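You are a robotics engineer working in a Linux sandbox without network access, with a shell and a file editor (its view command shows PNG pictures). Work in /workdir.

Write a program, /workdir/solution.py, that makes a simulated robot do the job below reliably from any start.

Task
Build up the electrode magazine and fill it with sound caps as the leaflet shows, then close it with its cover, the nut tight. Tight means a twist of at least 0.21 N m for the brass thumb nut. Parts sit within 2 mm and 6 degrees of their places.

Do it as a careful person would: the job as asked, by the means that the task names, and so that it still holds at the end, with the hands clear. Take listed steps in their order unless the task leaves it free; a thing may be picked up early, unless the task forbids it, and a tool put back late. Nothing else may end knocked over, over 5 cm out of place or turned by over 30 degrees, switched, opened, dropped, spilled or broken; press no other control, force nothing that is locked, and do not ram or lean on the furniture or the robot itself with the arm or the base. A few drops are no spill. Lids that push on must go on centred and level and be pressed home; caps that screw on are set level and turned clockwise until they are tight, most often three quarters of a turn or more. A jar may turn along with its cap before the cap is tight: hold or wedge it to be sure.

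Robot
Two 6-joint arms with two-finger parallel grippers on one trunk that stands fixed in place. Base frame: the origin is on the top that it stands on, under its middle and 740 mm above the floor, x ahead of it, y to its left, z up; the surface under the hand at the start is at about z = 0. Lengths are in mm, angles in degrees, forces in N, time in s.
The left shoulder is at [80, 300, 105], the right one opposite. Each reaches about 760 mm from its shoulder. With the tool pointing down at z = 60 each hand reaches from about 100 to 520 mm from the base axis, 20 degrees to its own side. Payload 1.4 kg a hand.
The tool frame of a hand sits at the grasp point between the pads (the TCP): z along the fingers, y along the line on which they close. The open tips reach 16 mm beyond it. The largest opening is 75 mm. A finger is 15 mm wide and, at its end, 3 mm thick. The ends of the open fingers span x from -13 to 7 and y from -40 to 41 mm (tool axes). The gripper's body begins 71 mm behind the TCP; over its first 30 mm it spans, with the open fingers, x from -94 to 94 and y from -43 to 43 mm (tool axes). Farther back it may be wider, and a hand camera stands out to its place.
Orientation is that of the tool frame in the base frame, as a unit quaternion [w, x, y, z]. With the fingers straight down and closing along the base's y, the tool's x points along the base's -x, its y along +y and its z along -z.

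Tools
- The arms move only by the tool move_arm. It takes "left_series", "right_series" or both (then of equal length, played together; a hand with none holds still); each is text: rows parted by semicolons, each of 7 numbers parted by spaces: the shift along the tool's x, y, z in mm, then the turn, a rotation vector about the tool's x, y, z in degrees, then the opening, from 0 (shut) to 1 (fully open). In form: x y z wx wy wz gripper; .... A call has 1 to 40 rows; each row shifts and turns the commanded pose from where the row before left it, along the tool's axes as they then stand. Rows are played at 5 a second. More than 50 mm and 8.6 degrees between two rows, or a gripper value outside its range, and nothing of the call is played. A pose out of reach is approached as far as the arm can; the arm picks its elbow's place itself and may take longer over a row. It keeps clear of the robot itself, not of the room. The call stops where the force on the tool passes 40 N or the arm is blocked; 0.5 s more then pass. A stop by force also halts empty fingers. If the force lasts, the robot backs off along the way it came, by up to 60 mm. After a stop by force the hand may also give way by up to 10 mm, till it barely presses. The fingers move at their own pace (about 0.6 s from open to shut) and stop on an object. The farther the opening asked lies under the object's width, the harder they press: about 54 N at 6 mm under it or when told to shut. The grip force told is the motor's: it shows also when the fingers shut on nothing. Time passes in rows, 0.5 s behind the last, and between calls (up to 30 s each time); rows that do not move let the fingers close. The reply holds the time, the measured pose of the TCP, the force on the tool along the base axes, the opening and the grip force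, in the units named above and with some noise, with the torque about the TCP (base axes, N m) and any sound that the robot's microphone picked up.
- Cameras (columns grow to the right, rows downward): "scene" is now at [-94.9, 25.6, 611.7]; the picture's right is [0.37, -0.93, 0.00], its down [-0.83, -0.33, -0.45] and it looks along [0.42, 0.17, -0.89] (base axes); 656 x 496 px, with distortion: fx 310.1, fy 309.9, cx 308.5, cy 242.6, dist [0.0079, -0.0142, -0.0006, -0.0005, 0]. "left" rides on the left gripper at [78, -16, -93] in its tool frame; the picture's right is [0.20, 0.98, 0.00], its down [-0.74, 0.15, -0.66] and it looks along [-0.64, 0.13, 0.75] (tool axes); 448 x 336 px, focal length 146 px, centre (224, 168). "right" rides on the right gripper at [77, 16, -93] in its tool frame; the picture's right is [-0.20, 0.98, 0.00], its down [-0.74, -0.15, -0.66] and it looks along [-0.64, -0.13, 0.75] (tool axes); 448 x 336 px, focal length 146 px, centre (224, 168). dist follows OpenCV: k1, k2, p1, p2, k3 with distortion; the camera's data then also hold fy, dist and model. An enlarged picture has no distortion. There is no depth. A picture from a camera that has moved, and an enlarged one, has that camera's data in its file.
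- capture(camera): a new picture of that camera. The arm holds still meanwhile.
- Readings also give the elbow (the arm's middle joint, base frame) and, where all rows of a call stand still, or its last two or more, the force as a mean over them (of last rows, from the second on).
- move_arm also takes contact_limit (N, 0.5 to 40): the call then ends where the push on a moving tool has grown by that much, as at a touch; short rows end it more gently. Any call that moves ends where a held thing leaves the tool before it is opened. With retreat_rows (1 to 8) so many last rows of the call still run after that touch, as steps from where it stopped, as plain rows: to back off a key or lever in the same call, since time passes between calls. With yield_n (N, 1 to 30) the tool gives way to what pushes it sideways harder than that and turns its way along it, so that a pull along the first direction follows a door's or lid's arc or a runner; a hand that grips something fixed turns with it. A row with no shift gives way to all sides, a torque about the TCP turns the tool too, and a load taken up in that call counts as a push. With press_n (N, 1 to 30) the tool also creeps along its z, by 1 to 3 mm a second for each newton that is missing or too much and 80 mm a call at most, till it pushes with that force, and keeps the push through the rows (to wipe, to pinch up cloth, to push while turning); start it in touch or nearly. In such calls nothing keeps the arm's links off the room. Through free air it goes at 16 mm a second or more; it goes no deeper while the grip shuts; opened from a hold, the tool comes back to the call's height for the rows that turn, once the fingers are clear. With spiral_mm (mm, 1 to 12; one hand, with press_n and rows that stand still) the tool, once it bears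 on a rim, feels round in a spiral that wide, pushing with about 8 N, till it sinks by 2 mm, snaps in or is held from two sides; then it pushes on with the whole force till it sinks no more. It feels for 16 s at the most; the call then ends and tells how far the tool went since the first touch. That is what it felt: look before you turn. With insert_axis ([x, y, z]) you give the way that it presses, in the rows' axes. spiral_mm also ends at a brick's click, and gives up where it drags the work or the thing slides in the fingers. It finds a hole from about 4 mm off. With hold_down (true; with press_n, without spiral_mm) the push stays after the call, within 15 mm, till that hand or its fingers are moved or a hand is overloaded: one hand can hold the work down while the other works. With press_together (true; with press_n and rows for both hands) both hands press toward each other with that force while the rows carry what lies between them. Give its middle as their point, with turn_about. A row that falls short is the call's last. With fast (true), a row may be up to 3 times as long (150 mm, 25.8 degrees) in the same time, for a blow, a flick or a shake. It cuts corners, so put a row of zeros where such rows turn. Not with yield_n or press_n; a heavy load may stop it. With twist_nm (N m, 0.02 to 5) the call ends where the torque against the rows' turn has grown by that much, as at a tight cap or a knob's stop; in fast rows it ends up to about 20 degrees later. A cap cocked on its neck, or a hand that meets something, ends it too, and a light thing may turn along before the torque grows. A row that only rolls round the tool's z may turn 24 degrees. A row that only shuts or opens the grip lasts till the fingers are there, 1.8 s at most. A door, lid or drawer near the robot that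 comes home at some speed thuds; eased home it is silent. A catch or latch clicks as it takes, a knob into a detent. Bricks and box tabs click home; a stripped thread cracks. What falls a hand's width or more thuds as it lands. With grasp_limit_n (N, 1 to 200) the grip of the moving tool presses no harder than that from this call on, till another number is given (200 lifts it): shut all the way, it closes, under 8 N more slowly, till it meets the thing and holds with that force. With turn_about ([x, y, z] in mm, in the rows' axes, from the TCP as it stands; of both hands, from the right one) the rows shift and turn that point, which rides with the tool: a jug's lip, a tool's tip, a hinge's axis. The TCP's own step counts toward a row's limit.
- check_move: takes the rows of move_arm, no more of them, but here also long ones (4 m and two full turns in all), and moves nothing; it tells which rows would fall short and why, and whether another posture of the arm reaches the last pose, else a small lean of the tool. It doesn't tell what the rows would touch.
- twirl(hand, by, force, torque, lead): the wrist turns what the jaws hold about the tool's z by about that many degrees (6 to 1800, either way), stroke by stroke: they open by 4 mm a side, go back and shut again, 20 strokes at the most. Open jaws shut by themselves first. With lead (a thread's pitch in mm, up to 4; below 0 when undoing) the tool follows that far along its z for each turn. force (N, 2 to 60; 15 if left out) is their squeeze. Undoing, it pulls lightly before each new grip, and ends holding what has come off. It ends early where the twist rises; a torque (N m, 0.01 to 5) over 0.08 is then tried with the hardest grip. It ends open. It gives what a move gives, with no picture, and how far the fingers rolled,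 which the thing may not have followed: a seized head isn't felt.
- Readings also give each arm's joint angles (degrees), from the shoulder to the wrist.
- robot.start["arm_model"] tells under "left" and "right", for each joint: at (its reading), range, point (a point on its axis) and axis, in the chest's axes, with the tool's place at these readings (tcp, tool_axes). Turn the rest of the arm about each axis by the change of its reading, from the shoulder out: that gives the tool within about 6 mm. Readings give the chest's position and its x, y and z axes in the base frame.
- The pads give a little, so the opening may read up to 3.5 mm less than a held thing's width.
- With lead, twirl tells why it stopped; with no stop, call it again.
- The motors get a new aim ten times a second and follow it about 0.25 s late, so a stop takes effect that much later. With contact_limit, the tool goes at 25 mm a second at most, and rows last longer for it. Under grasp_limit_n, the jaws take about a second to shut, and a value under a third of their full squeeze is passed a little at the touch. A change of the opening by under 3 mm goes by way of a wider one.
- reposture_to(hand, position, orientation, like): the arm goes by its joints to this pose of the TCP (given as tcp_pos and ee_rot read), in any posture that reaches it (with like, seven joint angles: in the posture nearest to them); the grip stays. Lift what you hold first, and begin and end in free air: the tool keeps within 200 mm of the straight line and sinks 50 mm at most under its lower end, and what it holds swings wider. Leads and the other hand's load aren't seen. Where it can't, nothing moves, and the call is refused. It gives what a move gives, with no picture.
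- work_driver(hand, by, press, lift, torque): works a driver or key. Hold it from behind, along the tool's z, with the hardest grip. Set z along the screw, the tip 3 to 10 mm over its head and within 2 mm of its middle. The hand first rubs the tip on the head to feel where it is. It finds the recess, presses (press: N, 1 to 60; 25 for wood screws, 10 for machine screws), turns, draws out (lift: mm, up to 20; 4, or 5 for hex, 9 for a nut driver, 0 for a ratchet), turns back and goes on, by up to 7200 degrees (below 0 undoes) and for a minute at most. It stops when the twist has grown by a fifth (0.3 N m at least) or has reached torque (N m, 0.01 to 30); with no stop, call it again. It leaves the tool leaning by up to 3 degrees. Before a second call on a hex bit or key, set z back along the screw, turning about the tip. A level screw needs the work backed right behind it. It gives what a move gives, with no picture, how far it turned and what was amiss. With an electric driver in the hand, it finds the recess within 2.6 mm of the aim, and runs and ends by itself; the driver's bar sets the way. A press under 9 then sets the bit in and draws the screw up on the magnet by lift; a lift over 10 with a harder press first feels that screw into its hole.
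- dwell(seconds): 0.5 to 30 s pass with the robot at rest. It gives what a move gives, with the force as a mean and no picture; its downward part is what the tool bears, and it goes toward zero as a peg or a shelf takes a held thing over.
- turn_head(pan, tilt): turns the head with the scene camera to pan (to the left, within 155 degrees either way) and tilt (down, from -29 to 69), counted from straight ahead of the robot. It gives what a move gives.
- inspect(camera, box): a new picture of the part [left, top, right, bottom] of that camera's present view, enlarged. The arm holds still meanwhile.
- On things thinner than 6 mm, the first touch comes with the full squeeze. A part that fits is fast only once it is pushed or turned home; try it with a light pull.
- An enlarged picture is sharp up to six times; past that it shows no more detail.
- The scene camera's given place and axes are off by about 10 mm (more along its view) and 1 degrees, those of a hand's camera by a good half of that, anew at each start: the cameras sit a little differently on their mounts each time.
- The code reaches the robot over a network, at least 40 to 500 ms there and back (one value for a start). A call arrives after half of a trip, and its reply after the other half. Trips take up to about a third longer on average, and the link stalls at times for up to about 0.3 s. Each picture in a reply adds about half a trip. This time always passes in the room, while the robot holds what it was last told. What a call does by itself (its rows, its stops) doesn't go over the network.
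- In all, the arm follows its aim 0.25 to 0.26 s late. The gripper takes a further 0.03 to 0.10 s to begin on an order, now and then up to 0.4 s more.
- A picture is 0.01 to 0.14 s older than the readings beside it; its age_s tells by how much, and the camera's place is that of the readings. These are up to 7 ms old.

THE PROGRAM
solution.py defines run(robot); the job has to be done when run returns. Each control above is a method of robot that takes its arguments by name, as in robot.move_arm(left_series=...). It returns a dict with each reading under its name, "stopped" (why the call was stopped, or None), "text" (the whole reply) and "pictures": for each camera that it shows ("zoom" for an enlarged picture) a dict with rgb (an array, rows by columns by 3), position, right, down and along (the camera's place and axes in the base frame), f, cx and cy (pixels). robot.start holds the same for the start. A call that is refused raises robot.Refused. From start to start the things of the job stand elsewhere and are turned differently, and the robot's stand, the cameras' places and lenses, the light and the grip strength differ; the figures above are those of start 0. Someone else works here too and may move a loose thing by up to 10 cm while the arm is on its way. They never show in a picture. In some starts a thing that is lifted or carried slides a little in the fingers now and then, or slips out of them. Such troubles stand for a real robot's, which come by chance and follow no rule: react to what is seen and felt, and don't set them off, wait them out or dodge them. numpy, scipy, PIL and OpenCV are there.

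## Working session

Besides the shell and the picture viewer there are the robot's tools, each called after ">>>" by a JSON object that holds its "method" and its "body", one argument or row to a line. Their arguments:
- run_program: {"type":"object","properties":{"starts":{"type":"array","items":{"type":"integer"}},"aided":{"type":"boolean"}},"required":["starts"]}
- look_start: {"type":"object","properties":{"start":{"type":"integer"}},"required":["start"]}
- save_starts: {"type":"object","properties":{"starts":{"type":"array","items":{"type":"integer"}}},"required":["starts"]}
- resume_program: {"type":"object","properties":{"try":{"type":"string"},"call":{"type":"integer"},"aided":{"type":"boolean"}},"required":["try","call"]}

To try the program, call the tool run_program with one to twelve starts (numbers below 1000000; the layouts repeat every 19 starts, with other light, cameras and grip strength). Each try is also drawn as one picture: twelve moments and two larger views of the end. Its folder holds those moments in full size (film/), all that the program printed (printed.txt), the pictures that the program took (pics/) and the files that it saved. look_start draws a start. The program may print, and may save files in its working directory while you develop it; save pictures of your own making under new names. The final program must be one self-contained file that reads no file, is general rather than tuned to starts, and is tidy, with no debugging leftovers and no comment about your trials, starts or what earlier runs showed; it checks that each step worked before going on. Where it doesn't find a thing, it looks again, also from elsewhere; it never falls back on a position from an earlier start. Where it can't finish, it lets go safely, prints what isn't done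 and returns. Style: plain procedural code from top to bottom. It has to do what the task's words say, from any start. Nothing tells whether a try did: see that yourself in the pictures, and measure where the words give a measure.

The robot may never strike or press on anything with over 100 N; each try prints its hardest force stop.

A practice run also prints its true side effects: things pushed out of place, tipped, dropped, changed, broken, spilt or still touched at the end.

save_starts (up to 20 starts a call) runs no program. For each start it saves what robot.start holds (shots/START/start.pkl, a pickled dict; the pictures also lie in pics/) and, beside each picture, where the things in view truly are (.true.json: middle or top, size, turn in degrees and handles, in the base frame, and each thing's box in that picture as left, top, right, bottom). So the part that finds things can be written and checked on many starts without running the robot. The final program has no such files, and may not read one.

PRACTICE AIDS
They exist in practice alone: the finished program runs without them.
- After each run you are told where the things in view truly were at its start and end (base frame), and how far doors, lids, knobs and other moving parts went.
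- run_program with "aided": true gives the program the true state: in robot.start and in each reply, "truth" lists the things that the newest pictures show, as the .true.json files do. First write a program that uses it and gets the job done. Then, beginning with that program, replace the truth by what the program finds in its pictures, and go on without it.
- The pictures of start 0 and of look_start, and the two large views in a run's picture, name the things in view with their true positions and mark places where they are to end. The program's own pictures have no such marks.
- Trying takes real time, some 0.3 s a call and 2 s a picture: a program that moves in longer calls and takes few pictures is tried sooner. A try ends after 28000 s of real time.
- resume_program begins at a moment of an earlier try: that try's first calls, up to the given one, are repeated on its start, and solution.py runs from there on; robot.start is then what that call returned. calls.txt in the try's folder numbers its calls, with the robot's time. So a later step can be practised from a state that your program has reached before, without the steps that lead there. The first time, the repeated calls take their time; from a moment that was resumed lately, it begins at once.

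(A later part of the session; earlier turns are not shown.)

```bash
cd /workdir && cat src/p1*.py src/p2*.py
```

```text
"""Build up, fill and close the electrode magazine.

The arms' readings are some millimetres and degrees off, so every part and every seat is measured
with the hand cameras: outline models are fitted to the edges in enlarged pictures, and a Kalman
filter learns the errors of the arms and cameras from those fits. Lengths are in mm, angles in
radians, poses are 4 x 4 matrices, and a part's frame lies in its foot with z along its axis.
"""
from types import SimpleNamespace

import cv2
import numpy as np
from scipy import ndimage
from scipy.spatial.transform import Rotation

DEG = np.pi / 180
UP = np.array([0.0, 0.0, 1.0])

# ---------------------------------------------------------------------------------------------
# Poses and arm kinematics
# ---------------------------------------------------------------------------------------------

SIDE = {"left": 1.0, "right": -1.0}
OTHER = {"left": "right", "right": "left"}
SHOULDER = {hand: np.array([60.0, 300.0 * side, 105.0]) for hand, side in SIDE.items()}
LINKS = np.array([[0, 0, 0], [20, 0, 0], [0, 0, 264], [-60, 0, 245], [0, 0, 74], [0, 0, 35.3]])
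JOINT_AXES = (2, 1, 1, 1, 0, 2)
FLANGE_TO_TCP = np.array([44.0, 0.0, 131.0])
JOINT_RANGE = DEG * np.array([[-148, -88, 2, -88, -88, -118], [148, 118, 175, 88, 88, 118]])
LINK_MASSES = ((1, (0, 0, 132), 1.47), (2, (-50, 0, 120), 0.98), (3, (-20, 0, 60), 0.47),
               (4, (0, 0, 30), 0.4), (5, (0, 0, 50), 0.7))


def shift(x=0.0, y=0.0, z=0.0):
    pose = np.eye(4)
    pose[:3, 3] = x, y, z
    return pose


def turn(axis, angle):
    """Pose, or array of poses, turned about the x (0), y (1) or z (2) axis."""
    pose = np.zeros(np.shape(angle) + (4, 4))
    i, j = (axis + 1) % 3, (axis + 2) % 3
    pose[..., axis, axis] = pose[..., 3, 3] = 1
    pose[..., i, i] = pose[..., j, j] = np.cos(angle)
    pose[..., j, i] = np.sin(angle)
    pose[..., i, j] = -pose[..., j, i]
    return pose


def nudge(step):
    """Pose, or array of poses, from a shift followed by a rotation vector."""
    step = np.asarray(step, float)
    pose = np.zeros(step.shape[:-1] + (4, 4))
    pose[..., :3, :3] = Rotation.from_rotvec(step[..., 3:]).as_matrix()
    pose[..., :3, 3] = step[..., :3]
    pose[..., 3, 3] = 1
    return pose


def step_between(start, end):
    """The step for which start @ nudge(step) is end."""
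    pose = np.linalg.inv(start) @ end
    return np.concatenate([pose[..., :3, 3], Rotation.from_matrix(pose[..., :3, :3]).as_rotvec()], -1)


def place(pose, points):
    """Points given in the frame of a pose, or of each of many poses, seen from outside."""
    return np.asarray(points, float) @ np.swapaxes(pose[..., :3, :3], -1, -2) + pose[..., None, :3, 3]


def length(vectors):
    return np.linalg.norm(vectors, axis=-1)


def heading(vector):
    return np.arctan2(vector[..., 1], vector[..., 0])


def lean(pose):
    return np.arccos(np.clip(pose[..., 2, 2], -1, 1))


def link_frames(hand, q):
    """The frames of the six joints and of the tool, for one or many sets of joint angles."""
    pose, frames = shift(*SHOULDER[hand]), []
    for index, axis in enumerate(JOINT_AXES):
        pose = pose @ shift(*LINKS[index]) @ turn(axis, q[..., index])
        frames.append(pose)
    return frames + [pose @ shift(*FLANGE_TO_TCP)]


def forward(hand, q):
    return link_frames(hand, q)[-1]


def inverse(hand, pose):
    """Joint angles for one or many tool poses; NaN where the arm is too short."""
    wrist = pose[..., :3, 3] - pose[..., :3, :3] @ (FLANGE_TO_TCP + LINKS[5]) - SHOULDER[hand]
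    swing = heading(wrist)
    rest = turn(2, -swing) @ pose
    pitch = np.arctan2(rest[..., 0, 2], rest[..., 2, 2]) % (2 * np.pi)
    out = length(wrist[..., :2]) - LINKS[1, 0] - LINKS[4, 2] * np.sin(pitch)
    high = wrist[..., 2] - LINKS[4, 2] * np.cos(pitch)
    upper, fore = LINKS[2, 2], length(LINKS[3])
    cosine = (out ** 2 + high ** 2 - upper ** 2 - fore ** 2) / (2 * upper * fore)
    bend = np.arccos(np.where(np.abs(cosine) < 1, cosine, np.nan))
    shoulder = np.arctan2(out, high) - np.arctan2(fore * np.sin(bend), upper + fore * np.cos(bend))
    elbow = bend + np.arctan2(-LINKS[3, 0], LINKS[3, 2])
    return np.stack([swing, shoulder, elbow, pitch - shoulder - elbow,
                     -np.arcsin(np.clip(rest[..., 1, 2], -1, 1)),
                     np.arctan2(rest[..., 1, 0], rest[..., 1, 1])], -1)


def joint_room(q):
    """How far the joints are from their stops and from a straight elbow; below 0 is out of reach."""
    room = np.minimum(q - JOINT_RANGE[0], JOINT_RANGE[1] - q)
    room[..., 2] = np.minimum(room[..., 2], q[..., 2] - 22 * DEG)
    return np.nan_to_num(room.min(-1), nan=-1.0)


def gravity_torques(hand, q, masses=LINK_MASSES):
    frames = link_frames(hand, q)
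    torques = np.zeros(6)
    for link, centre, mass in masses:
        weight_at = place(frames[link], [centre])[0]
        for joint in range(link + 1):
            arm, axis = weight_at - frames[joint][:3, 3], frames[joint][:3, JOINT_AXES[joint]]
            torques[joint] += 9.81e-3 * mass * (arm[0] * axis[1] - arm[1] * axis[0])
    return torques


def tool_turn(yaw, tilt, roll=0.0):
    """Fingers down, swung out by tilt toward the heading yaw, then rolled about their own line."""
    return turn(2, yaw) @ turn(1, np.pi - np.asarray(tilt)) @ turn(2, roll)


def read_joints(reply, hand):
    """Joint angles of a reply, sharpened by the more finely told place of the tool."""
    q = DEG * np.array(reply[hand + "_joint angles"])[[0, 1, 3, 4, 5, 6]] - [0, 0, 0, 0, np.pi / 2, 0]
    q[[0, 4, 5]] *= -SIDE[hand]
    frames = link_frames(hand, q)
    tcp = frames[-1][:3, 3]
    levers = np.array([np.cross(frame[:3, axis], tcp - frame[:3, 3])
                       for frame, axis in zip(frames, JOINT_AXES)]).T
    miss = np.array(reply[hand + "_tcp_pos"]) - tcp
    return q + levers.T @ np.linalg.solve(levers @ levers.T + 80 ** 2 * np.eye(3), miss)


# ---------------------------------------------------------------------------------------------
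# The parts and their outlines. An outline is an array of rows: a point, the direction of the
# edge there, and +1 or -1 if the picture is brighter to its left or right (0 if either may be).
# ---------------------------------------------------------------------------------------------

DOME = [(8 * np.cos(angle), 14 + 8 * np.sin(angle)) for angle in DEG * np.arange(0, 90, 14)]
PROFILES = {
    "copper": [(7.4, 0), (8, 0.6)] + DOME,
    "silver": [(7.4, 0), (8, 0.6), (8, 16), (2.5, 23)],
    "red": [(7.4, 0), (8, 0.6), (8, 12), (9.5, 13), (9.5, 21), (8.5, 22)],
    "burnt": [(8, 0), (8, 14), (9, 15), (9, 19)],
    "nut": [(9, 0), (9, 6), (15.9, 6), (15.9, 18)],
}
RING_KINDS = ("red", "copper", "copper", "silver", "copper", "silver", "silver", "copper", "copper",
              "silver", "copper")
RING_ANGLES = np.arange(11) * 2 * np.pi / 11
RING_CENTRES = np.stack([58 * np.cos(RING_ANGLES), 58 * np.sin(RING_ANGLES), np.full(11, 8.0)], 1)
PLATE_CORNERS = np.array([[-88.0, -95, 0], [88, -95, 0], [88, 95, 0], [-88, 95, 0]])
LABEL = np.array([[78.15, -55.25, 8], [87.3, -55.25, 8], [87.3, 55.25, 8], [78.15, 55.25, 8]])
DISH_FLOOR, DISH_RIM, SPINDLE_TOP = 24.0, 30.5, 76.5
SPINDLE = [(6, DISH_FLOOR), (6, 62), (4, 65), (4, 75.5), (3.2, SPINDLE_TOP)]
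PIN = [(3.8, DISH_FLOOR), (3.8, 34), (2.85, 35.4)]


def circle(radius, centre, count, bright=0):
    """Level circle; bright is +1 if its inside is the brighter side."""
    angles = (np.arange(count) + 0.5) * 2 * np.pi / count
    out = np.stack([np.cos(angles), np.sin(angles), np.zeros(count)], 1)
    return np.column_stack([centre + radius * out, np.cross(UP, out), np.full(count, bright)])


def segment(start, end, count, bright=0):
    start, end = np.asarray(start, float), np.asarray(end, float)
    points = start + (np.arange(count)[:, None] + 0.5) / count * (end - start)
    return np.column_stack([points, np.tile([*(end - start) / length(end - start), bright], (count, 1))])


def turned_outline(profile, eye, centre=(0.0, 0.0, 0.0), spacing=1.2):
    """Silhouette of a turned body, given by (radius, height) pairs, as seen from eye."""
    eye = eye - centre
    corners = np.array([(0, profile[0][1]), *profile, (0, profile[-1][1])], float)
    slopes = np.diff(corners, axis=0)
    offsets = slopes[:, 1] * corners[:-1, 0] + slopes[:, 0] * (eye[2] - corners[:-1, 1])
    rows = []
    for index, (radius, height) in enumerate(corners[1:-1]):
        rim = circle(radius, height * UP, max(12, int(2 * np.pi * radius / spacing)))
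        facing = np.outer(rim[:, :2] @ eye[:2] / radius, slopes[index:index + 2, 1]) > offsets[index:index + 2]
        if slopes[index, 0] * slopes[index + 1, 1] > slopes[index, 1] * slopes[index + 1, 0]:
            rows.append(rim[facing[:, 0] != facing[:, 1]])
    for low, high, slope, offset in zip(corners, corners[1:], slopes, offsets):
        span = slope[1] * length(eye[:2])
        if abs(offset) < span and length(slope) > 1.6:
            for angle in heading(eye) + np.arccos(offset / span) * np.array([-1, 1]):
                ends = [(r * np.cos(angle), r * np.sin(angle), z) for r, z in (low, high)]
                rows.append(segment(*ends, max(1, int(length(slope) / spacing))))
    rows = np.vstack(rows)
    for radius, height in profile:
        rows = rows[~behind_disc(rows, eye, radius - 0.3, height)]
    rows[:, :3] += centre
    return rows


def behind_disc(rows, eye, radius, height, centre=(0.0, 0.0)):
    """Which points a level disc hides from eye."""
    share = (height - rows[:, 2]) / (eye[2] - rows[:, 2] + 1e-9)
    crossing = rows[:, :2] + share[:, None] * (eye[:2] - rows[:, :2])
    return (share > 1e-6) & (share < 1) & (length(crossing - centre) < radius)


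def behind_post(rows, eye, radius, bottom, top, centre=(0.0, 0.0)):
    return np.any([behind_disc(rows, eye, radius, height, centre) for height in np.linspace(bottom, top, 6)], 0)


def housing_outline(eye, empty=True):
    rows = [circle(7, np.array([u, v, 8.8]), 14, 1) for u in (-73.25, 73.25) for v in (-80.25, 80.25)]
    core = PLATE_CORNERS - 1.3 * np.sign(PLATE_CORNERS)
    for start, end in zip(core, np.roll(core, -1, 0)):
        side = (start + end) / 2
        lift = UP * (1.3 if (eye - side) @ side > 0 else 6.2)
        bulge = np.cross(eye - side - lift, end - start)
        lift = lift + 1.3 * bulge / length(bulge) * np.sign(bulge @ side)
        rows.append(segment(start + lift, end + lift, 26, -1)[1:-1])
    rows += [segment(LABEL[i], LABEL[(i + 1) % 4], count, 1) for i, count in enumerate((3, 12, 3, 12))]
    rows = np.vstack(rows)
    rim = circle(77, DISH_RIM * UP, 70, 1)
    rows = [rows[~behind_post(rows, eye, 77.5, 9, DISH_RIM)], rim[rim[:, :2] @ eye[:2] < 77 ** 2]]
    if empty:
        rows += [turned_outline(SPINDLE, eye, spacing=3), turned_outline(PIN, eye, np.array([32.1, 0, 0]), 2)]
    return np.vstack(rows)


def carrier_outline(eye):
    rings = np.vstack([circle(radius, centre, 14, bright) for centre in RING_CENTRES
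                       for radius, bright in ((12.8, 1), (9.7, -1))])
    return rings[~behind_post(rings, eye, 19, 9, 25)]


def cover_outline(eye):
    rim = np.vstack([circle(74, 0, 90), circle(74, 3 * UP, 90)])
    rim = rim[(rim[:, :2] @ eye[:2] > 74 ** 2) == (rim[:, 2] == 0)]
    return np.vstack([rim[~behind_post(rim, eye, 17, 3, 16)], circle(6.5, 16 * UP, 30, -1), circle(15.6, 16 * UP, 30)])


def outline_of(kind, eye):
    if kind not in PROFILES:
        return {"housing": housing_outline, "carrier": carrier_outline, "cover": cover_outline}[kind](eye)
    rows = [turned_outline(PROFILES[kind], eye)]
    if eye[2] < -0.2 * length(eye):
        base = circle(7.7, 0, 40)
        rows.append(base[base[:, :2] @ eye[:2] > 0.3 * 7.7 * length(eye[:2])])
    if kind == "nut":
        rows.append(circle(4.2, 18 * UP, 16, -1))
    if kind == "silver" and eye[2] > 0.7 * length(eye):
        rows.append(circle(2.5, 23 * UP, 16))
    return np.vstack(rows)


def finger_points(points, opening, side):
    """Points of one finger, given with y counted from its pad, in the tool's frame."""
    return (np.array(points, float) + [0, opening / 2, 0]) * [1, side, 1]


def open_fingers_outline(opening):
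    chain = [(-46.7, 2.2, -30), (-16.2, 0, 2.4), (-3.7, 0, 16), (7, 0, 16), (7, 2.9, 16), (6.8, 7.7, -11),
             (6.7, 22, -45)]
    return np.vstack([segment(*finger_points(chain[i:i + 2], opening, side), count)
                      for side in (-1, 1) for i, count in enumerate((6, 8, 5, 4, 14, 8))])


FINGER_HULLS = (
    [(7, 0, 16), (7, 3, 16), (-4, 0, 16), (-4, 3, 16), (7, 0, -11), (7, 8, -11), (-29, 0, -11), (-29, 8, -11)],
    [(7, 0, -11), (7, 8, -11), (-29, 0, -11), (-29, 8, -11), (7, 2, -60), (7, 28, -60), (-88, 2, -60), (-88, 28, -60)])
BODY_HULL = [(x, y, z) for x in (-94, 2) for y in (-58, 58) for z in (-62, -110)]
```

```bash
cd /workdir && cat src/p3*.py src/p4*.py
```

```text
# ---------------------------------------------------------------------------------------------
# Fitting outlines to pictures. Poses here are those of a thing in the camera's frame.
# ---------------------------------------------------------------------------------------------

def make_view(picture, camera):
    """A picture with its lens, its told pose and a field of its edges' directions."""
    axes = np.stack([picture["right"], picture["down"], picture["along"]], 1)
    told = shift(*picture["position"])
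    told[:3, :3] = Rotation.from_matrix(axes).as_matrix()
    image = cv2.GaussianBlur(np.asarray(picture["rgb"], np.float32), (0, 0), 0.9)
    across, down = (cv2.Sobel(image, -1, *order, scale=1 / 8) for order in ((1, 0), (0, 1)))
    xx, yy, xy = (cv2.GaussianBlur((a * b).sum(2), (0, 0), 0.8)
                  for a, b in ((across, across), (down, down), (across, down)))
    grain = float(np.percentile(xx + yy, 35))
    field = np.dstack([xx - yy, 2 * xy]) / (cv2.dilate(xx + yy, np.ones((3, 3))) + 6 * grain + 4)[..., None]
    return SimpleNamespace(camera=camera, told=told, image=image, field=field, grain=np.sqrt(grain),
                           focal=picture["f"], centre=np.array([picture["cx"], picture["cy"]]),
                           clear=np.ones(image.shape[:2], np.uint8), blurred={})


def pixels(view, points):
    return view.centre + view.focal * points[..., :2] / np.maximum(points[..., 2:], 1.0)


def sample(image, spots):
    """Values of an image at pixel positions of any shape; 0 outside of it."""
    flat = spots.reshape(-1, 2).astype(np.float32)
    padded = np.pad(flat, ((0, -len(flat) % 1000), (0, 0))).reshape(-1, 1000, 2)
    values = cv2.remap(image, padded, None, cv2.INTER_LINEAR).reshape((-1,) + image.shape[2:])
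    return values[:len(flat)].reshape(spots.shape[:-1] + image.shape[2:])


def hide(view, points, margin=3):
    """Rule out the part of the picture that the hull of these points covers."""
    hull = cv2.convexHull(np.clip(pixels(view, points), -9000, 9000).astype(np.int32))
    cv2.fillConvexPoly(view.clear, hull, 0)
    cv2.polylines(view.clear, [hull], True, 0, 2 * margin)
    view.blurred = {}


def projected(view, rows, pose):
    """Pixel positions of outline rows and the unit normals that point to their left."""
    spots = pixels(view, place(pose, rows[:, :3]))
    ahead = pixels(view, place(pose, rows[:, :3] + 0.1 * rows[:, 3:6])) - spots
    return spots, ahead[..., ::-1] * [1, -1] / (length(ahead)[..., None] + 1e-9)


def visible_rows(view, outline, pose):
    rows = outline(np.linalg.inv(pose)[:3, 3])
    spots, _ = projected(view, rows, pose)
    inside = np.all((spots > 4) & (spots < np.array(view.clear.shape[::-1]) - 5), 1)
    return rows[inside & (sample(view.clear, spots) > 0)]


def doubled(normals):
    """Unit vectors with their angles doubled, which makes opposite directions alike."""
    return np.stack([normals[..., 0] ** 2 - normals[..., 1] ** 2, 2 * normals[..., 0] * normals[..., 1]], -1)


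def edge_support(view, field, rows, pose):
    """How well the picture's edges run along each row of an outline, up to 1, for one or many poses."""
    spots, normals = projected(view, rows, pose)
    return (sample(field, spots) * doubled(normals)).sum(-1)


def nearest_edges(view, spots, normals, bright, reach):
    """Offset along each normal to the best edge within reach, and that edge's steepness."""
    offsets = np.arange(-reach - 1, reach + 1.01, 0.5)
    line = spots[:, None] + offsets[:, None] * normals[:, None]
    along = normals[:, None, ::-1] * [1.5, -1.5]
    colours = sum(sample(view.image, line + side * along) for side in (-1, 0, 1)) / 3
    rise = colours[:, 2:] - colours[:, :-2]
    peak = colours.max(2)
    steep = np.where(bright[:, None] == 0, length(rise), bright[:, None] * (peak[:, 2:] - peak[:, :-2]))
    offsets = offsets[1:-1]
    crest = (steep[:, 1:-1] >= steep[:, :-2]) & (steep[:, 1:-1] > steep[:, 2:])
    worth = np.minimum(steep, 8 * view.grain + 0.3 * steep) / (1 + 2 * (offsets / reach) ** 2)
    best = np.argmax(worth[:, 1:-1] * crest, 1) + 1
    before, top, after = (steep[np.arange(len(spots)), best + k] for k in (-1, 0, 1))
    fine = 0.25 * (before - after) / np.minimum(before - 2 * top + after, -1e-6)
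    return offsets[best] + np.clip(fine, -0.5, 0.5), top * crest.any(1)


def refine(view, outline, pose, prior, spread, reach):
    """Pull an outline onto the nearby edges, held by a prior pose with the covariance spread."""
    stiffness = np.linalg.inv(spread)
    for reach in np.maximum(reach * np.array([1, 0.7, 0.45, 0.25, 0]), 2.0):
        rows = visible_rows(view, outline, pose)
        if len(rows) < 10:
            return None
        spots, normals = projected(view, rows, pose)
        offsets, steep = nearest_edges(view, spots, normals, rows[:, 6], reach)
        edges = spots + offsets[:, None] * normals
        trust = np.clip(steep / (3 * view.grain + 1) - 0.5, 0, 1) * min(1.0, 40 / len(rows))
        for _ in range(3):
            points = place(pose, rows[:, :3])
            misses = ((edges - pixels(view, points)) * normals).sum(1)
            scale = view.focal / points[:, 2]
            pull = scale[:, None] * np.column_stack([normals, -(normals * points[:, :2]).sum(1) / points[:, 2]])
            pull = pull @ pose[:3, :3]
            slopes = np.hstack([pull, np.cross(rows[:, :3], pull)])
            noise = 0.3 ** 2 + (0.12 * scale) ** 2
            weights = trust / noise / (1 + misses ** 2 / (noise + (0.2 * reach) ** 2)) ** 2
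            firmness = stiffness + slopes.T @ (weights[:, None] * slopes)
            pose = pose @ nudge(np.linalg.solve(firmness, slopes.T @ (weights * misses)
                                                - stiffness @ step_between(prior, pose)))
    step = step_between(prior, pose)
    support = edge_support(view, view.field, rows, pose) * (steep > 0) / (1 + (misses ** 2 / (noise + 0.9)) ** 2)
    return SimpleNamespace(pose=pose, prior=prior, spread=np.linalg.inv(firmness), count=len(rows),
                           support=support.mean(), surprise=step @ stiffness @ step)


def search(view, outline, priors, tries=3000, keep=3):
    """The best fits of an outline near any of the priors: each a pose, its covariance and a bonus."""
    random = np.random.default_rng(0)
    starts = []
    for prior, spread, bonus in priors:
        rows = visible_rows(view, outline, prior)
        if len(rows) < 10:
            continue
        rows = rows[np.linspace(0, len(rows) - 1, min(len(rows), 70)).astype(int)]
        root = np.linalg.cholesky(spread)
        steps = np.vstack([np.zeros(6), random.normal(0, 1.3, (tries, 6))])
        scatter = pixels(view, place(prior @ nudge(steps[:50] @ root.T), rows[:, :3])).std(0).mean()
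        for share in (1, 0.15):
            blur = int(np.clip(scatter * np.sqrt(share * 25 / tries), 1, 8))
            if blur not in view.blurred:
                view.blurred[blur] = cv2.GaussianBlur(view.field * view.clear[..., None], (0, 0), blur)
            poses = prior @ nudge(steps @ root.T)
            scores = edge_support(view, view.blurred[blur], rows, poses).mean(1) * np.exp(-0.008 * (steps ** 2).sum(1))
            best = np.argsort(-scores)
            if share == 1:
                steps = np.repeat(steps[best[:tries // 100]], 50, 0)
                steps[np.arange(len(steps)) % 50 > 0] += random.normal(0, 0.2, (len(steps) // 50 * 49, 6))
        taken = []
        for index in best[:200]:
            spots = pixels(view, place(poses[index], rows[:, :3]))
            if len(taken) < keep and all(length(spots - other).mean() > 4 * blur + 2 for other in taken):
                taken.append(spots)
                starts.append((scores[index] * blur ** 0.7 + bonus, bonus, poses[index], prior, spread, 3.0 * blur + 2))
    fits = []
    for _, bonus, *start in sorted(starts, key=lambda start: -start[0])[:2 * keep]:
        fit = refine(view, outline, *start)
        if fit:
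            fit.worth = fit.support + bonus - 0.004 * fit.surprise
            fits.append(fit)
    return sorted(fits, key=lambda fit: -fit.worth)


# ---------------------------------------------------------------------------------------------
# What is truly where: a Kalman filter over the errors of arms and cameras and the fixed places
# ---------------------------------------------------------------------------------------------

MOUNT = {"left": nudge([77.4, -16, -93.5, *DEG * np.array([-34.35, -27.94, 74.68])]),
         "right": nudge([77.4, 16, -93.5, *DEG * np.array([-29.5, -36.22, 96.82])])}
BACKLASH = DEG * np.array([0.12, 0.06, 0.02, 0.07, 0.11, 0.08])
POSE_UNITS = np.array([1, 1, 1, DEG, DEG, DEG])
ARM_ERRORS = {"base": POSE_UNITS * [15, 15, 10, 0.9, 0.9, 2], "zero": DEG * np.array([0.1, 1.8, 1.8, 3, 2, 1.8]),
              "sag": DEG * np.array([0.01, 0.06, 0.1, 0.3, 0.4, 0.01]),
              "wobble": DEG * np.array([0.08, 0.08, 0.1, 0.15, 0.12, 0.12]),
              "mount": POSE_UNITS * [3.5, 3.5, 3.5, 0.5, 0.5, 0.5]}
ERRORS = {"scene": POSE_UNITS * [8, 8, 14, 1, 1, 1], "head": POSE_UNITS * [0.7, 0.7, 0.7, 0.1, 0.1, 0.1],
          "view": POSE_UNITS * [0.1, 0.1, 0.1, 0.04, 0.04, 0.04], "housing": np.ones(6), "carrier": np.ones(6),
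          **{(hand, name): sigmas for hand in SIDE for name, sigmas in ARM_ERRORS.items()}}
SLOT = {name: slice(6 * index, 6 * index + 6) for index, name in enumerate(ERRORS)}


def forget(job, name, kept=0.0, spread=None):
    """Let one block of the filter fade back toward not being known."""
    slot = SLOT[name]
    job.errors[slot] *= kept
    job.doubt[slot] *= kept
    job.doubt[:, slot] *= kept
    job.doubt[slot, slot] += (1 - kept ** 2) * (np.diag(ERRORS[name] ** 2) if spread is None else spread)


def anchor(job, name):
    """Take a fixed thing's present pose as exact, so that all else is learnt relative to it."""
    slot = SLOT[name]
    job.doubt -= job.doubt[:, slot] @ np.linalg.solve(job.doubt[slot, slot] + 1e-10 * np.eye(6), job.doubt[slot])


def base_error(hand, errors):
    return shift(*SHOULDER[hand]) @ nudge(errors[SLOT[hand, "base"]]) @ shift(*-SHOULDER[hand])


def joint_errors(hand, errors, torques, play):
    return (errors[SLOT[hand, "zero"]] + errors[SLOT[hand, "sag"]] * torques + errors[SLOT[hand, "wobble"]]
            - BACKLASH * play)


def true_tool(hand, errors, q, torques, play):
    return base_error(hand, errors) @ forward(hand, q + joint_errors(hand, errors, torques, play))


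def tool_pose(job, hand):
    arm = job.arms[hand]
    return true_tool(hand, job.errors, arm.q, gravity_torques(hand, arm.q), arm.play)


def rough_joints(job, hand, poses):
    """Joint readings for one or many true tool poses, good to a few millimetres."""
    q = inverse(hand, np.linalg.inv(base_error(hand, job.errors)) @ poses)
    return q - joint_errors(hand, job.errors, np.array([0, 9, 5.5, 0.7, 0, 0]), 0)


def exact_joints(job, hand, pose):
    """Joint readings at which the tool truly has this pose, coming from where the arm is."""
    arm = job.arms[hand]
    q = inverse(hand, np.linalg.inv(base_error(hand, job.errors)) @ pose)
    q = q - joint_errors(hand, job.errors, gravity_torques(hand, q), 0)
    return q + BACKLASH * np.clip((q - arm.q + BACKLASH * arm.play) / 1e-3, -1, 1)


def camera_mount(job, hand):
    return MOUNT[hand] @ nudge(job.errors[SLOT[hand, "mount"]])


def camera_pose(view, errors):
    if view.camera == "scene":
        pose = view.told @ nudge(errors[SLOT["scene"]] + errors[SLOT["head"]])
    else:
        pose = (true_tool(view.camera, errors, view.q, view.torques, view.play) @ MOUNT[view.camera]
                @ nudge(errors[SLOT[view.camera, "mount"]]))
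    return pose @ nudge(errors[SLOT["view"]])


def camera_slopes(job, view):
    """How the camera's pose changes with each error of the filter."""
    names = ["scene", "head"] if view.camera == "scene" else [(view.camera, name) for name in ARM_ERRORS]
    pose = camera_pose(view, job.errors)
    slopes = np.zeros((6, len(job.errors)))
    for name in names + ["view"]:
        for index in range(SLOT[name].start, SLOT[name].stop):
            errors = job.errors.copy()
            errors[index] += 1e-5
            slopes[:, index] = step_between(pose, camera_pose(view, errors)) / 1e-5
    return slopes


def adjoint(pose):
    """Turns a small step in the frame of pose into the same step in the frame outside."""
    rotation = pose[:3, :3]
    return np.block([[rotation, np.cross(pose[:3, 3], rotation.T).T], [np.zeros((3, 3)), rotation]])


def spread_about(pose, pivot, sigmas):
    """Covariance in the frame of pose, from sigmas in mm and degrees along the axes of pivot."""
    change = adjoint(np.linalg.inv(pose) @ pivot)
    return change @ np.diag((POSE_UNITS * sigmas) ** 2) @ change.T


def correct(job, slopes, spread, fit):
    """Take a fit into the filter. Its prior had the covariance spread, with these slopes."""
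    gain = job.doubt @ slopes.T @ np.linalg.inv(spread)
    job.errors += gain @ step_between(fit.prior, fit.pose)
    job.doubt -= gain @ (spread - fit.spread) @ gain.T
    job.doubt = (job.doubt + job.doubt.T) / 2
    for name in job.fixed:
        job.fixed[name] = job.fixed[name] @ nudge(job.errors[SLOT[name]])
        job.errors[SLOT[name]] = 0


def find(job, view, kind, guesses, least=0.5, accept=None, outline=None, tries=3000):
    """Find a thing near one of the guesses, each a true pose and its covariance, and learn from it.

    Returns the fit, with the thing's true pose as found, or None. A thing that the filter keeps
    itself is looked for at its kept pose, and has no guesses.
    """
    to_camera = np.linalg.inv(camera_pose(view, job.errors))
    through_camera = camera_slopes(job, view)
    options = []
    for pose, spread, *bonus in guesses or [(job.fixed[kind], np.diag(1e-4 * POSE_UNITS ** 2))]:
        slopes = -adjoint(np.linalg.inv(to_camera @ pose)) @ through_camera
        if not guesses:
            slopes[:, SLOT[kind]] = np.eye(6)
        options.append((to_camera @ pose, slopes @ job.doubt @ slopes.T + spread, sum(bonus), slopes))
    outline = outline or (lambda eye: outline_of(kind, eye))
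    for fit in search(view, outline, [option[:3] for option in options], tries):
        if fit.support >= least and fit.surprise < 40 and (accept is None or accept(fit)):
            _, spread, _, slopes = next(option for option in options if option[0] is fit.prior)
            correct(job, slopes, spread, fit)
            fit.found = camera_pose(view, job.errors) @ fit.pose
            return fit
    return None


def find_fingers(job, view):
    """Learn how a hand's camera sits from the outline of its open fingers."""
    hand = view.camera
    prior = np.linalg.inv(camera_mount(job, hand))
    slopes = np.zeros((6, len(job.errors)))
    slopes[:, SLOT[hand, "mount"]] = -adjoint(np.linalg.inv(prior))
    spread = slopes @ job.doubt @ slopes.T + np.diag((POSE_UNITS * [0.2, 0.2, 0.2, 0.4, 0.4, 0.4]) ** 2)
    fits = search(view, lambda eye: open_fingers_outline(job.arms[hand].opening), [(prior, spread, 0)])
    if not fits or fits[0].support < 0.6:
        return False
    correct(job, slopes, spread, fits[0])
    return True


def snap(job, camera, points, margin=6, most=6.0):
    """An enlarged picture that just holds these true points."""
    forget(job, "view")
    lens = job.lenses[camera]
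    pose = (job.head @ nudge(job.errors[SLOT["scene"]]) if camera == "scene"
            else tool_pose(job, camera) @ camera_mount(job, camera))
    spots = np.clip(pixels(lens, place(np.linalg.inv(pose), points)), 0, lens.size)
    low, high = spots.min(0) - margin, spots.max(0) + margin
    half = lens.size * np.clip(((high - low) / lens.size).max(), 1 / most, 1) / 2
    middle = np.clip((low + high) / 2, half, lens.size - half)
    box = np.round([*middle - half, *middle + half]).astype(int).tolist()
    view = make_view(job.robot.inspect(camera=camera, box=box)["pictures"]["zoom"], camera)
    if camera != "scene":
        arm = job.arms[camera]
        q = inverse(camera, shift(*-arm.camera_bias) @ view.told @ np.linalg.inv(MOUNT[camera]))
        if np.abs(q - arm.q).max() < 3 * DEG:
            note_joints(arm, q)
        view.q, view.torques, view.play = arm.q, gravity_torques(camera, arm.q), arm.play
    return view


def hide_gripper(job, view):
    to_camera = np.linalg.inv(camera_mount(job, view.camera))
    hide(view, place(to_camera, BODY_HULL))
    for hull in FINGER_HULLS:
        for side in (-1, 1):
            hide(view, place(to_camera, finger_points(hull, job.arms[view.camera].opening, side)))
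```

```bash
cd /workdir && cat src/p5*.py src/p6*.py
```

```text
# ---------------------------------------------------------------------------------------------
# Moving the soft arms. Friction makes each joint stop short of its command, so the commands
# lead the wanted angles by an amount that is learnt for each joint and direction.
# ---------------------------------------------------------------------------------------------

FULL_OPENING = 75.0
JOINT_LEVERS = np.array([400, 400, 350, 240, 170, 90])
JOINT_STIFFNESS = np.array([80, 80, 80, 10, 10, 10])
MASS = {"copper": 0.03, "silver": 0.03, "red": 0.01, "nut": 0.08, "cover": 0.07, "carrier": 0.19}


def note_joints(arm, q):
    arm.play = np.clip(arm.play + (q - arm.q) / BACKLASH, -1, 1)
    arm.q = q


def note(job, reply):
    """Keep the readings of a reply."""
    for hand, arm in job.arms.items():
        note_joints(arm, read_joints(reply, hand))
        arm.opening = reply[hand + "_opening"]
    return reply


def friction_lead(hand, arm, q, way):
    """How far the commands must lead the joints that move this way; 0 rests a joint."""
    torque = gravity_torques(hand, q)[1]
    band = np.array([0.33, 0.5 + 0.085 * abs(torque), 1.0, 1.3, 1.15, 0.7])
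    usual = DEG * (way * band + [0, -0.025 * torque, -0.2, -0.05, 0, 0])
    if arm.part is not None:
        usual -= gravity_torques(hand, q, [(5, FLANGE_TO_TCP + [0, 0, 15], MASS[arm.part.kind])]) / JOINT_STIFFNESS
    return usual + ((1 + way) * arm.extra_lead[0] + (1 - way) * arm.extra_lead[1]) / 2


def resync(job, hand):
    """Put the robot's commanded pose back on the arm, after a call that moved it by itself."""
    arm = job.arms[hand]
    pose = forward(hand, arm.q)
    x, y, z, w = Rotation.from_matrix(pose[:3, :3]).as_quat().tolist()
    arm.command = arm.q
    try:
        note(job, job.robot.reposture_to(hand=hand, position=pose[:3, 3].tolist(), orientation=[w, x, y, z]))
        arm.lost = False
    except job.robot.Refused:
        arm.lost = True


def rows_along(hand, commands, grip, stride):
    """Rows of move_arm that lead through these joint commands, at most stride mm each."""
    dense = np.vstack([np.linspace(a, b, 12, endpoint=False) for a, b in zip(commands, commands[1:])] + [commands[-1]])
    poses = forward(hand, dense)
    steps = step_between(poses[:-1], poses[1:])
    sizes = np.maximum(length(steps[:, :3]) / stride, length(steps[:, 3:]) / (8 * DEG))
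    travel = np.append(0, np.cumsum(sizes + 1e-9))
    marks = np.linspace(0, travel[-1], int(np.ceil(travel[-1])) + 1)
    poses = forward(hand, np.column_stack([np.interp(marks, travel, joint) for joint in dense.T]))
    return [" ".join(f"{value:.4f}" for value in (*step / POSE_UNITS, grip))
            for step in step_between(poses[:-1], poses[1:])]


def follow(job, hand, path, opening=None, stride=45.0, rest=1, learn=False):
    """Move through a list of joint readings. Returns False if the robot stopped the move."""
    arm = job.arms[hand]
    if arm.lost:
        resync(job, hand)
    if opening is not None:
        arm.grip = float(np.clip(opening / FULL_OPENING, 0, 1))
    commands, reached, way, travel = [arm.command], arm.q, np.zeros(6), 0.0
    for q in path:
        distances = np.abs(q - reached) * JOINT_LEVERS
        q = np.where(distances > 0.35, q, reached)
        way = np.where(q == reached, way, np.sign(q - reached))
        lead = friction_lead(hand, arm, q, way)
        commands += [np.clip(reached + lead, *JOINT_RANGE), np.clip(q + lead, *JOINT_RANGE)]
        reached, travel = q, travel + distances.max()
    rows = rows_along(hand, commands[:2], arm.grip, 45.0) + rows_along(hand, commands[1:], arm.grip, stride) if path else []
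    rows += [f"0 0 0 0 0 0 {arm.grip:.4f}"] * rest
    for first in range(0, len(rows), 40):
        reply = note(job, job.robot.move_arm(**{hand + "_series": ";".join(rows[first:first + 40])}))
        if reply["stopped"] or "out of reach" in reply["text"]:
            arm.lost = True
            return False
    forget(job, (hand, "wobble"), 0.95 * np.exp(-travel / 200))
    arm.command = commands[-1]
    arm.lost |= np.abs(arm.command - arm.q).max() > 8 * DEG
    if len(path) > 1:
        arm.play = np.where(way == 0, arm.play, way)
    if learn:
        short = np.clip(reached - arm.q, -0.6 * DEG, 0.6 * DEG)
        arm.extra_lead = np.clip(arm.extra_lead + 0.4 * short * [way > 0, way < 0], -0.9 * DEG, 0.9 * DEG)
    return True


def is_allowed(job, hand, path):
    """Whether the robot would go through these joint readings without meeting itself."""
    arm = job.arms[hand]
    q = np.vstack([np.linspace(a, b, 40 // len(path), endpoint=False) for a, b in zip([arm.command] + path, path)] + [path[-1]])
    steps = step_between(forward(hand, q[:-1]), forward(hand, q[1:])) / POSE_UNITS
    rows = [" ".join(f"{value:.3f}" for value in (*step, arm.grip)) for step in steps]
    return "fall short" not in job.robot.check_move(**{hand + "_series": ";".join(rows)})["text"]


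def straight_path(job, hand, goal):
    """Joint readings along a straight line to a true tool pose, or None if it leaves the reach."""
    start = tool_pose(job, hand)
    step = step_between(start, goal)
    shares = np.linspace(0, 1, int(length(step[:3]) / 20) + 2)[1:]
    path = [exact_joints(job, hand, start @ nudge(share * step)) for share in shares]
    return path if joint_room(np.array(path)).min() > 0 else None


def slide(job, hand, goal, opening=None, stride=15.0, rest=2, learn=True):
    path = straight_path(job, hand, goal)
    return path is not None and follow(job, hand, path, opening, stride, rest, learn)


def small_turns(job, hand, point, target):
    """Turns of the shoulder and two wrist joints that bring a point of the tool to a target."""
    arm = job.arms[hand]
    torques, q, play = gravity_torques(hand, arm.q), arm.q.copy(), arm.play.copy()
    play[1] = 1
    for _ in range(3):
        trials = q + 1e-4 * np.vstack([np.zeros(6), np.eye(6)[[1, 3, 4]]])
        spots = place(true_tool(hand, job.errors, trials, torques, play), [point])[:, 0]
        slopes = (spots[1:] - spots[0]).T / 1e-4
        q[[1, 3, 4]] += np.linalg.solve(slopes.T @ slopes + 15 ** 2 * np.eye(3), slopes.T @ (target - spots[0]))
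    return q - arm.q, length(slopes[:2].T)


def aim(job, hand, point, target, tolerance=0.45, tries=5):
    """Turn the wrist until lowering the shoulder alone would carry a point of the tool to a target.

    The wrist stops far more evenly than the heavy joints do, if it always comes from the same side.
    """
    arm = job.arms[hand]
    for attempt in range(tries + 1):
        turns, levers = small_turns(job, hand, point, target)
        misses = np.abs(turns[[3, 4]]) * levers[1:]
        if length(misses) < tolerance or attempt == tries:
            return length(misses)
        moving = np.zeros(6)
        moving[[3, 4]] = misses > 0.6 * tolerance
        goal = arm.q + moving * (turns + BACKLASH * (1 - arm.play))
        back = goal - 0.9 * DEG * moving
        if np.any(back < arm.q - 0.3 * DEG):
            follow(job, hand, [np.where(back < arm.q - 0.3 * DEG, np.minimum(back, arm.q - 0.8 * DEG), arm.q)], rest=0)
        if not follow(job, hand, [np.where(moving > 0, goal, arm.q)], rest=3, learn=True):
            return np.inf


def lower(job, hand, point, height, stride=5.0):
    """Bring a point of the tool to a height by the shoulder alone; returns how far above it stays."""
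    arm = job.arms[hand]
    spot = place(tool_pose(job, hand), [point])[0]
    reach = length((spot - SHOULDER[hand])[:2]) - LINKS[1, 0]
    turn_by = (spot[2] - height) / reach
    turn_by += BACKLASH[1] * (np.sign(turn_by) - arm.play[1])
    follow(job, hand, [arm.q + turn_by * np.eye(6)[1]], stride=stride, rest=1)
    return place(tool_pose(job, hand), [point])[0, 2] - height


def new_arm(start, hand):
    q = read_joints(start, hand)
    bias = start["pictures"][hand]["position"] - (forward(hand, q) @ MOUNT[hand])[:3, 3]
    return SimpleNamespace(q=q, command=q, lost=True, play=np.zeros(6), extra_lead=np.zeros((2, 6)), grip=1.0,
                           opening=start[hand + "_opening"], camera_bias=bias, known=False, parked=False,
                           part=None, seen=None)


def new_job(robot):
    pictures = robot.start["pictures"]
    lenses = {camera: SimpleNamespace(focal=picture["f"], centre=np.array([picture["cx"], picture["cy"]]),
                                      size=np.array(picture["rgb"].shape[1::-1], float))
              for camera, picture in pictures.items()}
    sigmas = np.concatenate(list(ERRORS.values()))
    return SimpleNamespace(robot=robot, lenses=lenses, arms={hand: new_arm(robot.start, hand) for hand in SIDE},
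                           errors=np.zeros(len(sigmas)), doubt=np.diag(sigmas ** 2), fixed={},
                           pan=None, wides={}, failed_grasps=[], loose=[], seated=[], ground=np.zeros(MAP_POINTS.shape[:2]))


# ---------------------------------------------------------------------------------------------
# The room: a map of heights, and balls that stand for the arm
# ---------------------------------------------------------------------------------------------

MAP_STEP, MAP_CORNER = 2.0, np.array([-240.0, -800.0])
MAP_POINTS = np.dstack([*(np.mgrid[:580, :800] * MAP_STEP + MAP_CORNER[:, None, None]), np.zeros((580, 800))])
TALL, TRAY_FLOOR, TRAY_RIM = 280.0, 4.0, 9.0
STEPS = {"copper": [(8, 22)], "silver": [(8, 22)], "red": [(9.5, 22)], "burnt": [(9, 22)], "nut": [(16, 18)],
         "cover": [(74, 3), (16, 16)], "carrier": [(71.5, 9), (18, 25)]}
FINGER_BALLS = np.array([(x, 2 * (z < -25) + radius, z, radius)
                         for z, radius, count in ((14.5, 1.5, 3), (10, 2, 4), (4, 2.6, 5), (-3, 3.2, 5), (-11, 4, 5),
                                                  (-21, 6, 5), (-34, 9, 4), (-50, 12, 4))
                         for x in np.linspace(-19 + 0.95 * z + 1.4 * radius, 7 - radius, count)])
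BODY_BALLS = [(x, y, -86, 25) for x in (-72, -44, -16) for y in (-36, 0, 36)] + [(-44, 0, -135, 42), (20, 0, -120, 18),
                                                                                  (50, 0, -112, 14)]
FOLDED = DEG * np.array([0, -14, 102, 82, 0, 0])
PARKED = DEG * np.array([138, 24, 68, 76, 0, 0])


def cells(points):
    index = np.round((points[..., :2] - MAP_CORNER) / MAP_STEP).astype(int)
    return tuple(np.moveaxis(np.clip(index, 0, np.array(MAP_POINTS.shape[:2]) - 1), -1, 0))


def patch(points, radius=0.0):
    """Mask of the map's cells within a radius of the hull of some points."""
    mask = np.zeros(MAP_POINTS.shape[:2], np.uint8)
    around = np.asarray(points, float)[:, None, :2] + circle(radius + 0.01, 0, 24)[:, :2]
    corners = (around.reshape(-1, 2) - MAP_CORNER)[:, ::-1] / MAP_STEP
    cv2.fillConvexPoly(mask, cv2.convexHull(np.round(8 * corners).astype(np.int32)), 1, shift=3)
    return mask > 0


def distance_to(mask):
    return MAP_STEP * np.minimum(cv2.distanceTransform((~mask).astype(np.uint8), cv2.DIST_L2, 5), 1e4)


def is_lying(pose):
    return lean(pose) > 40 * DEG


def middle(thing):
    return place(thing.pose, [STEPS[thing.kind][-1][1] / 2 * UP])[0]


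def solids(job, without=None):
    """Everything known but the arms' links and the top's far side, as points, radius and height."""
    housing = job.fixed["housing"]
    shapes = [(place(housing, PLATE_CORNERS), 1, 13), ([housing[:3, 3]], 77, DISH_RIM),
              ([housing[:3, 3]], 6, SPINDLE_TOP), ([(0, 0)], 62, 22), ([(0, 0), (-45, 0)], 44, 700)]
    for shoulder in SHOULDER.values():
        shapes += [(shoulder + [(x, y, 0) for x in (-36, 36) for y in (-100, 100)], 4, 9), ([shoulder], 52, 150)]
    for thing in job.loose + job.seated:
        if thing is not without and is_lying(thing.pose):
            shapes.append((place(thing.pose, [5 * UP, 16 * UP]), 9.5, 22))
        elif thing is not without:
            shapes += [([thing.pose[:3, 3]], radius, round(thing.pose[2, 3] + top)) for radius, top in STEPS[thing.kind]]
    return shapes


def map_room(job, without=None):
    """For each of a few heights, the distance on the map to anything that is as high."""
    heights = job.ground.copy()
    for points, radius, height in solids(job, without):
        mask = patch(points, radius)
        heights[mask] = np.maximum(heights[mask], height)
    job.room = {level: distance_to(heights >= level) for level in np.unique(heights) if level > 0}


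def hand_balls(hand, opening):
    """Centres and radii of balls that cover the hand, in the tool's frame."""
    fingers = [np.column_stack([finger_points(FINGER_BALLS[:, :3], opening, side), FINGER_BALLS[:, 3]])
               for side in (-1, 1)]
    return np.vstack([*fingers, BODY_BALLS, [*MOUNT[hand][:3, 3] + [3, 0, -3], 16]])


def link_balls(hand, q):
    """Centres of balls of about 48 mm radius that cover the upper arm, the forearm and the wrist."""
    joints = np.stack([frame[..., :3, 3] for frame in link_frames(hand, q)[1:5]], -2)
    shares = np.linspace(0, 3, 16)[:, None] - np.arange(4)
    return np.maximum(1 - np.abs(shares), 0) @ joints


def clearance(job, centres, radii):
    """The least gap between each set of balls and the things that stand in the room."""
    where = cells(centres)
    gaps = [np.hypot(distances[where], np.maximum(centres[..., 2] - level, 0)) for level, distances in job.room.items()]
    return (np.min(gaps, 0) - radii).min(-1)


def own_gap(hand, q, centres, radii):
    """The least gap between each set of balls and the room that the robot keeps round this arm's upper part."""
    upper = place(np.linalg.inv(link_frames(hand, q)[1]), centres)
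    from_upper = np.hypot(length(upper[..., :2]), np.maximum(np.abs(upper[..., 2] - 132) - 132, 0)) - 46
    from_base = np.hypot(length((centres - SHOULDER[hand])[..., :2]), np.maximum(centres[..., 2] - 55, 0)) - 66
    return (np.minimum(from_upper, from_base) - radii).min(-1)


def ground_gap(job, centres, radii):
    return (centres[..., 2] - radii - job.floor[cells(centres)]).min(-1)
```

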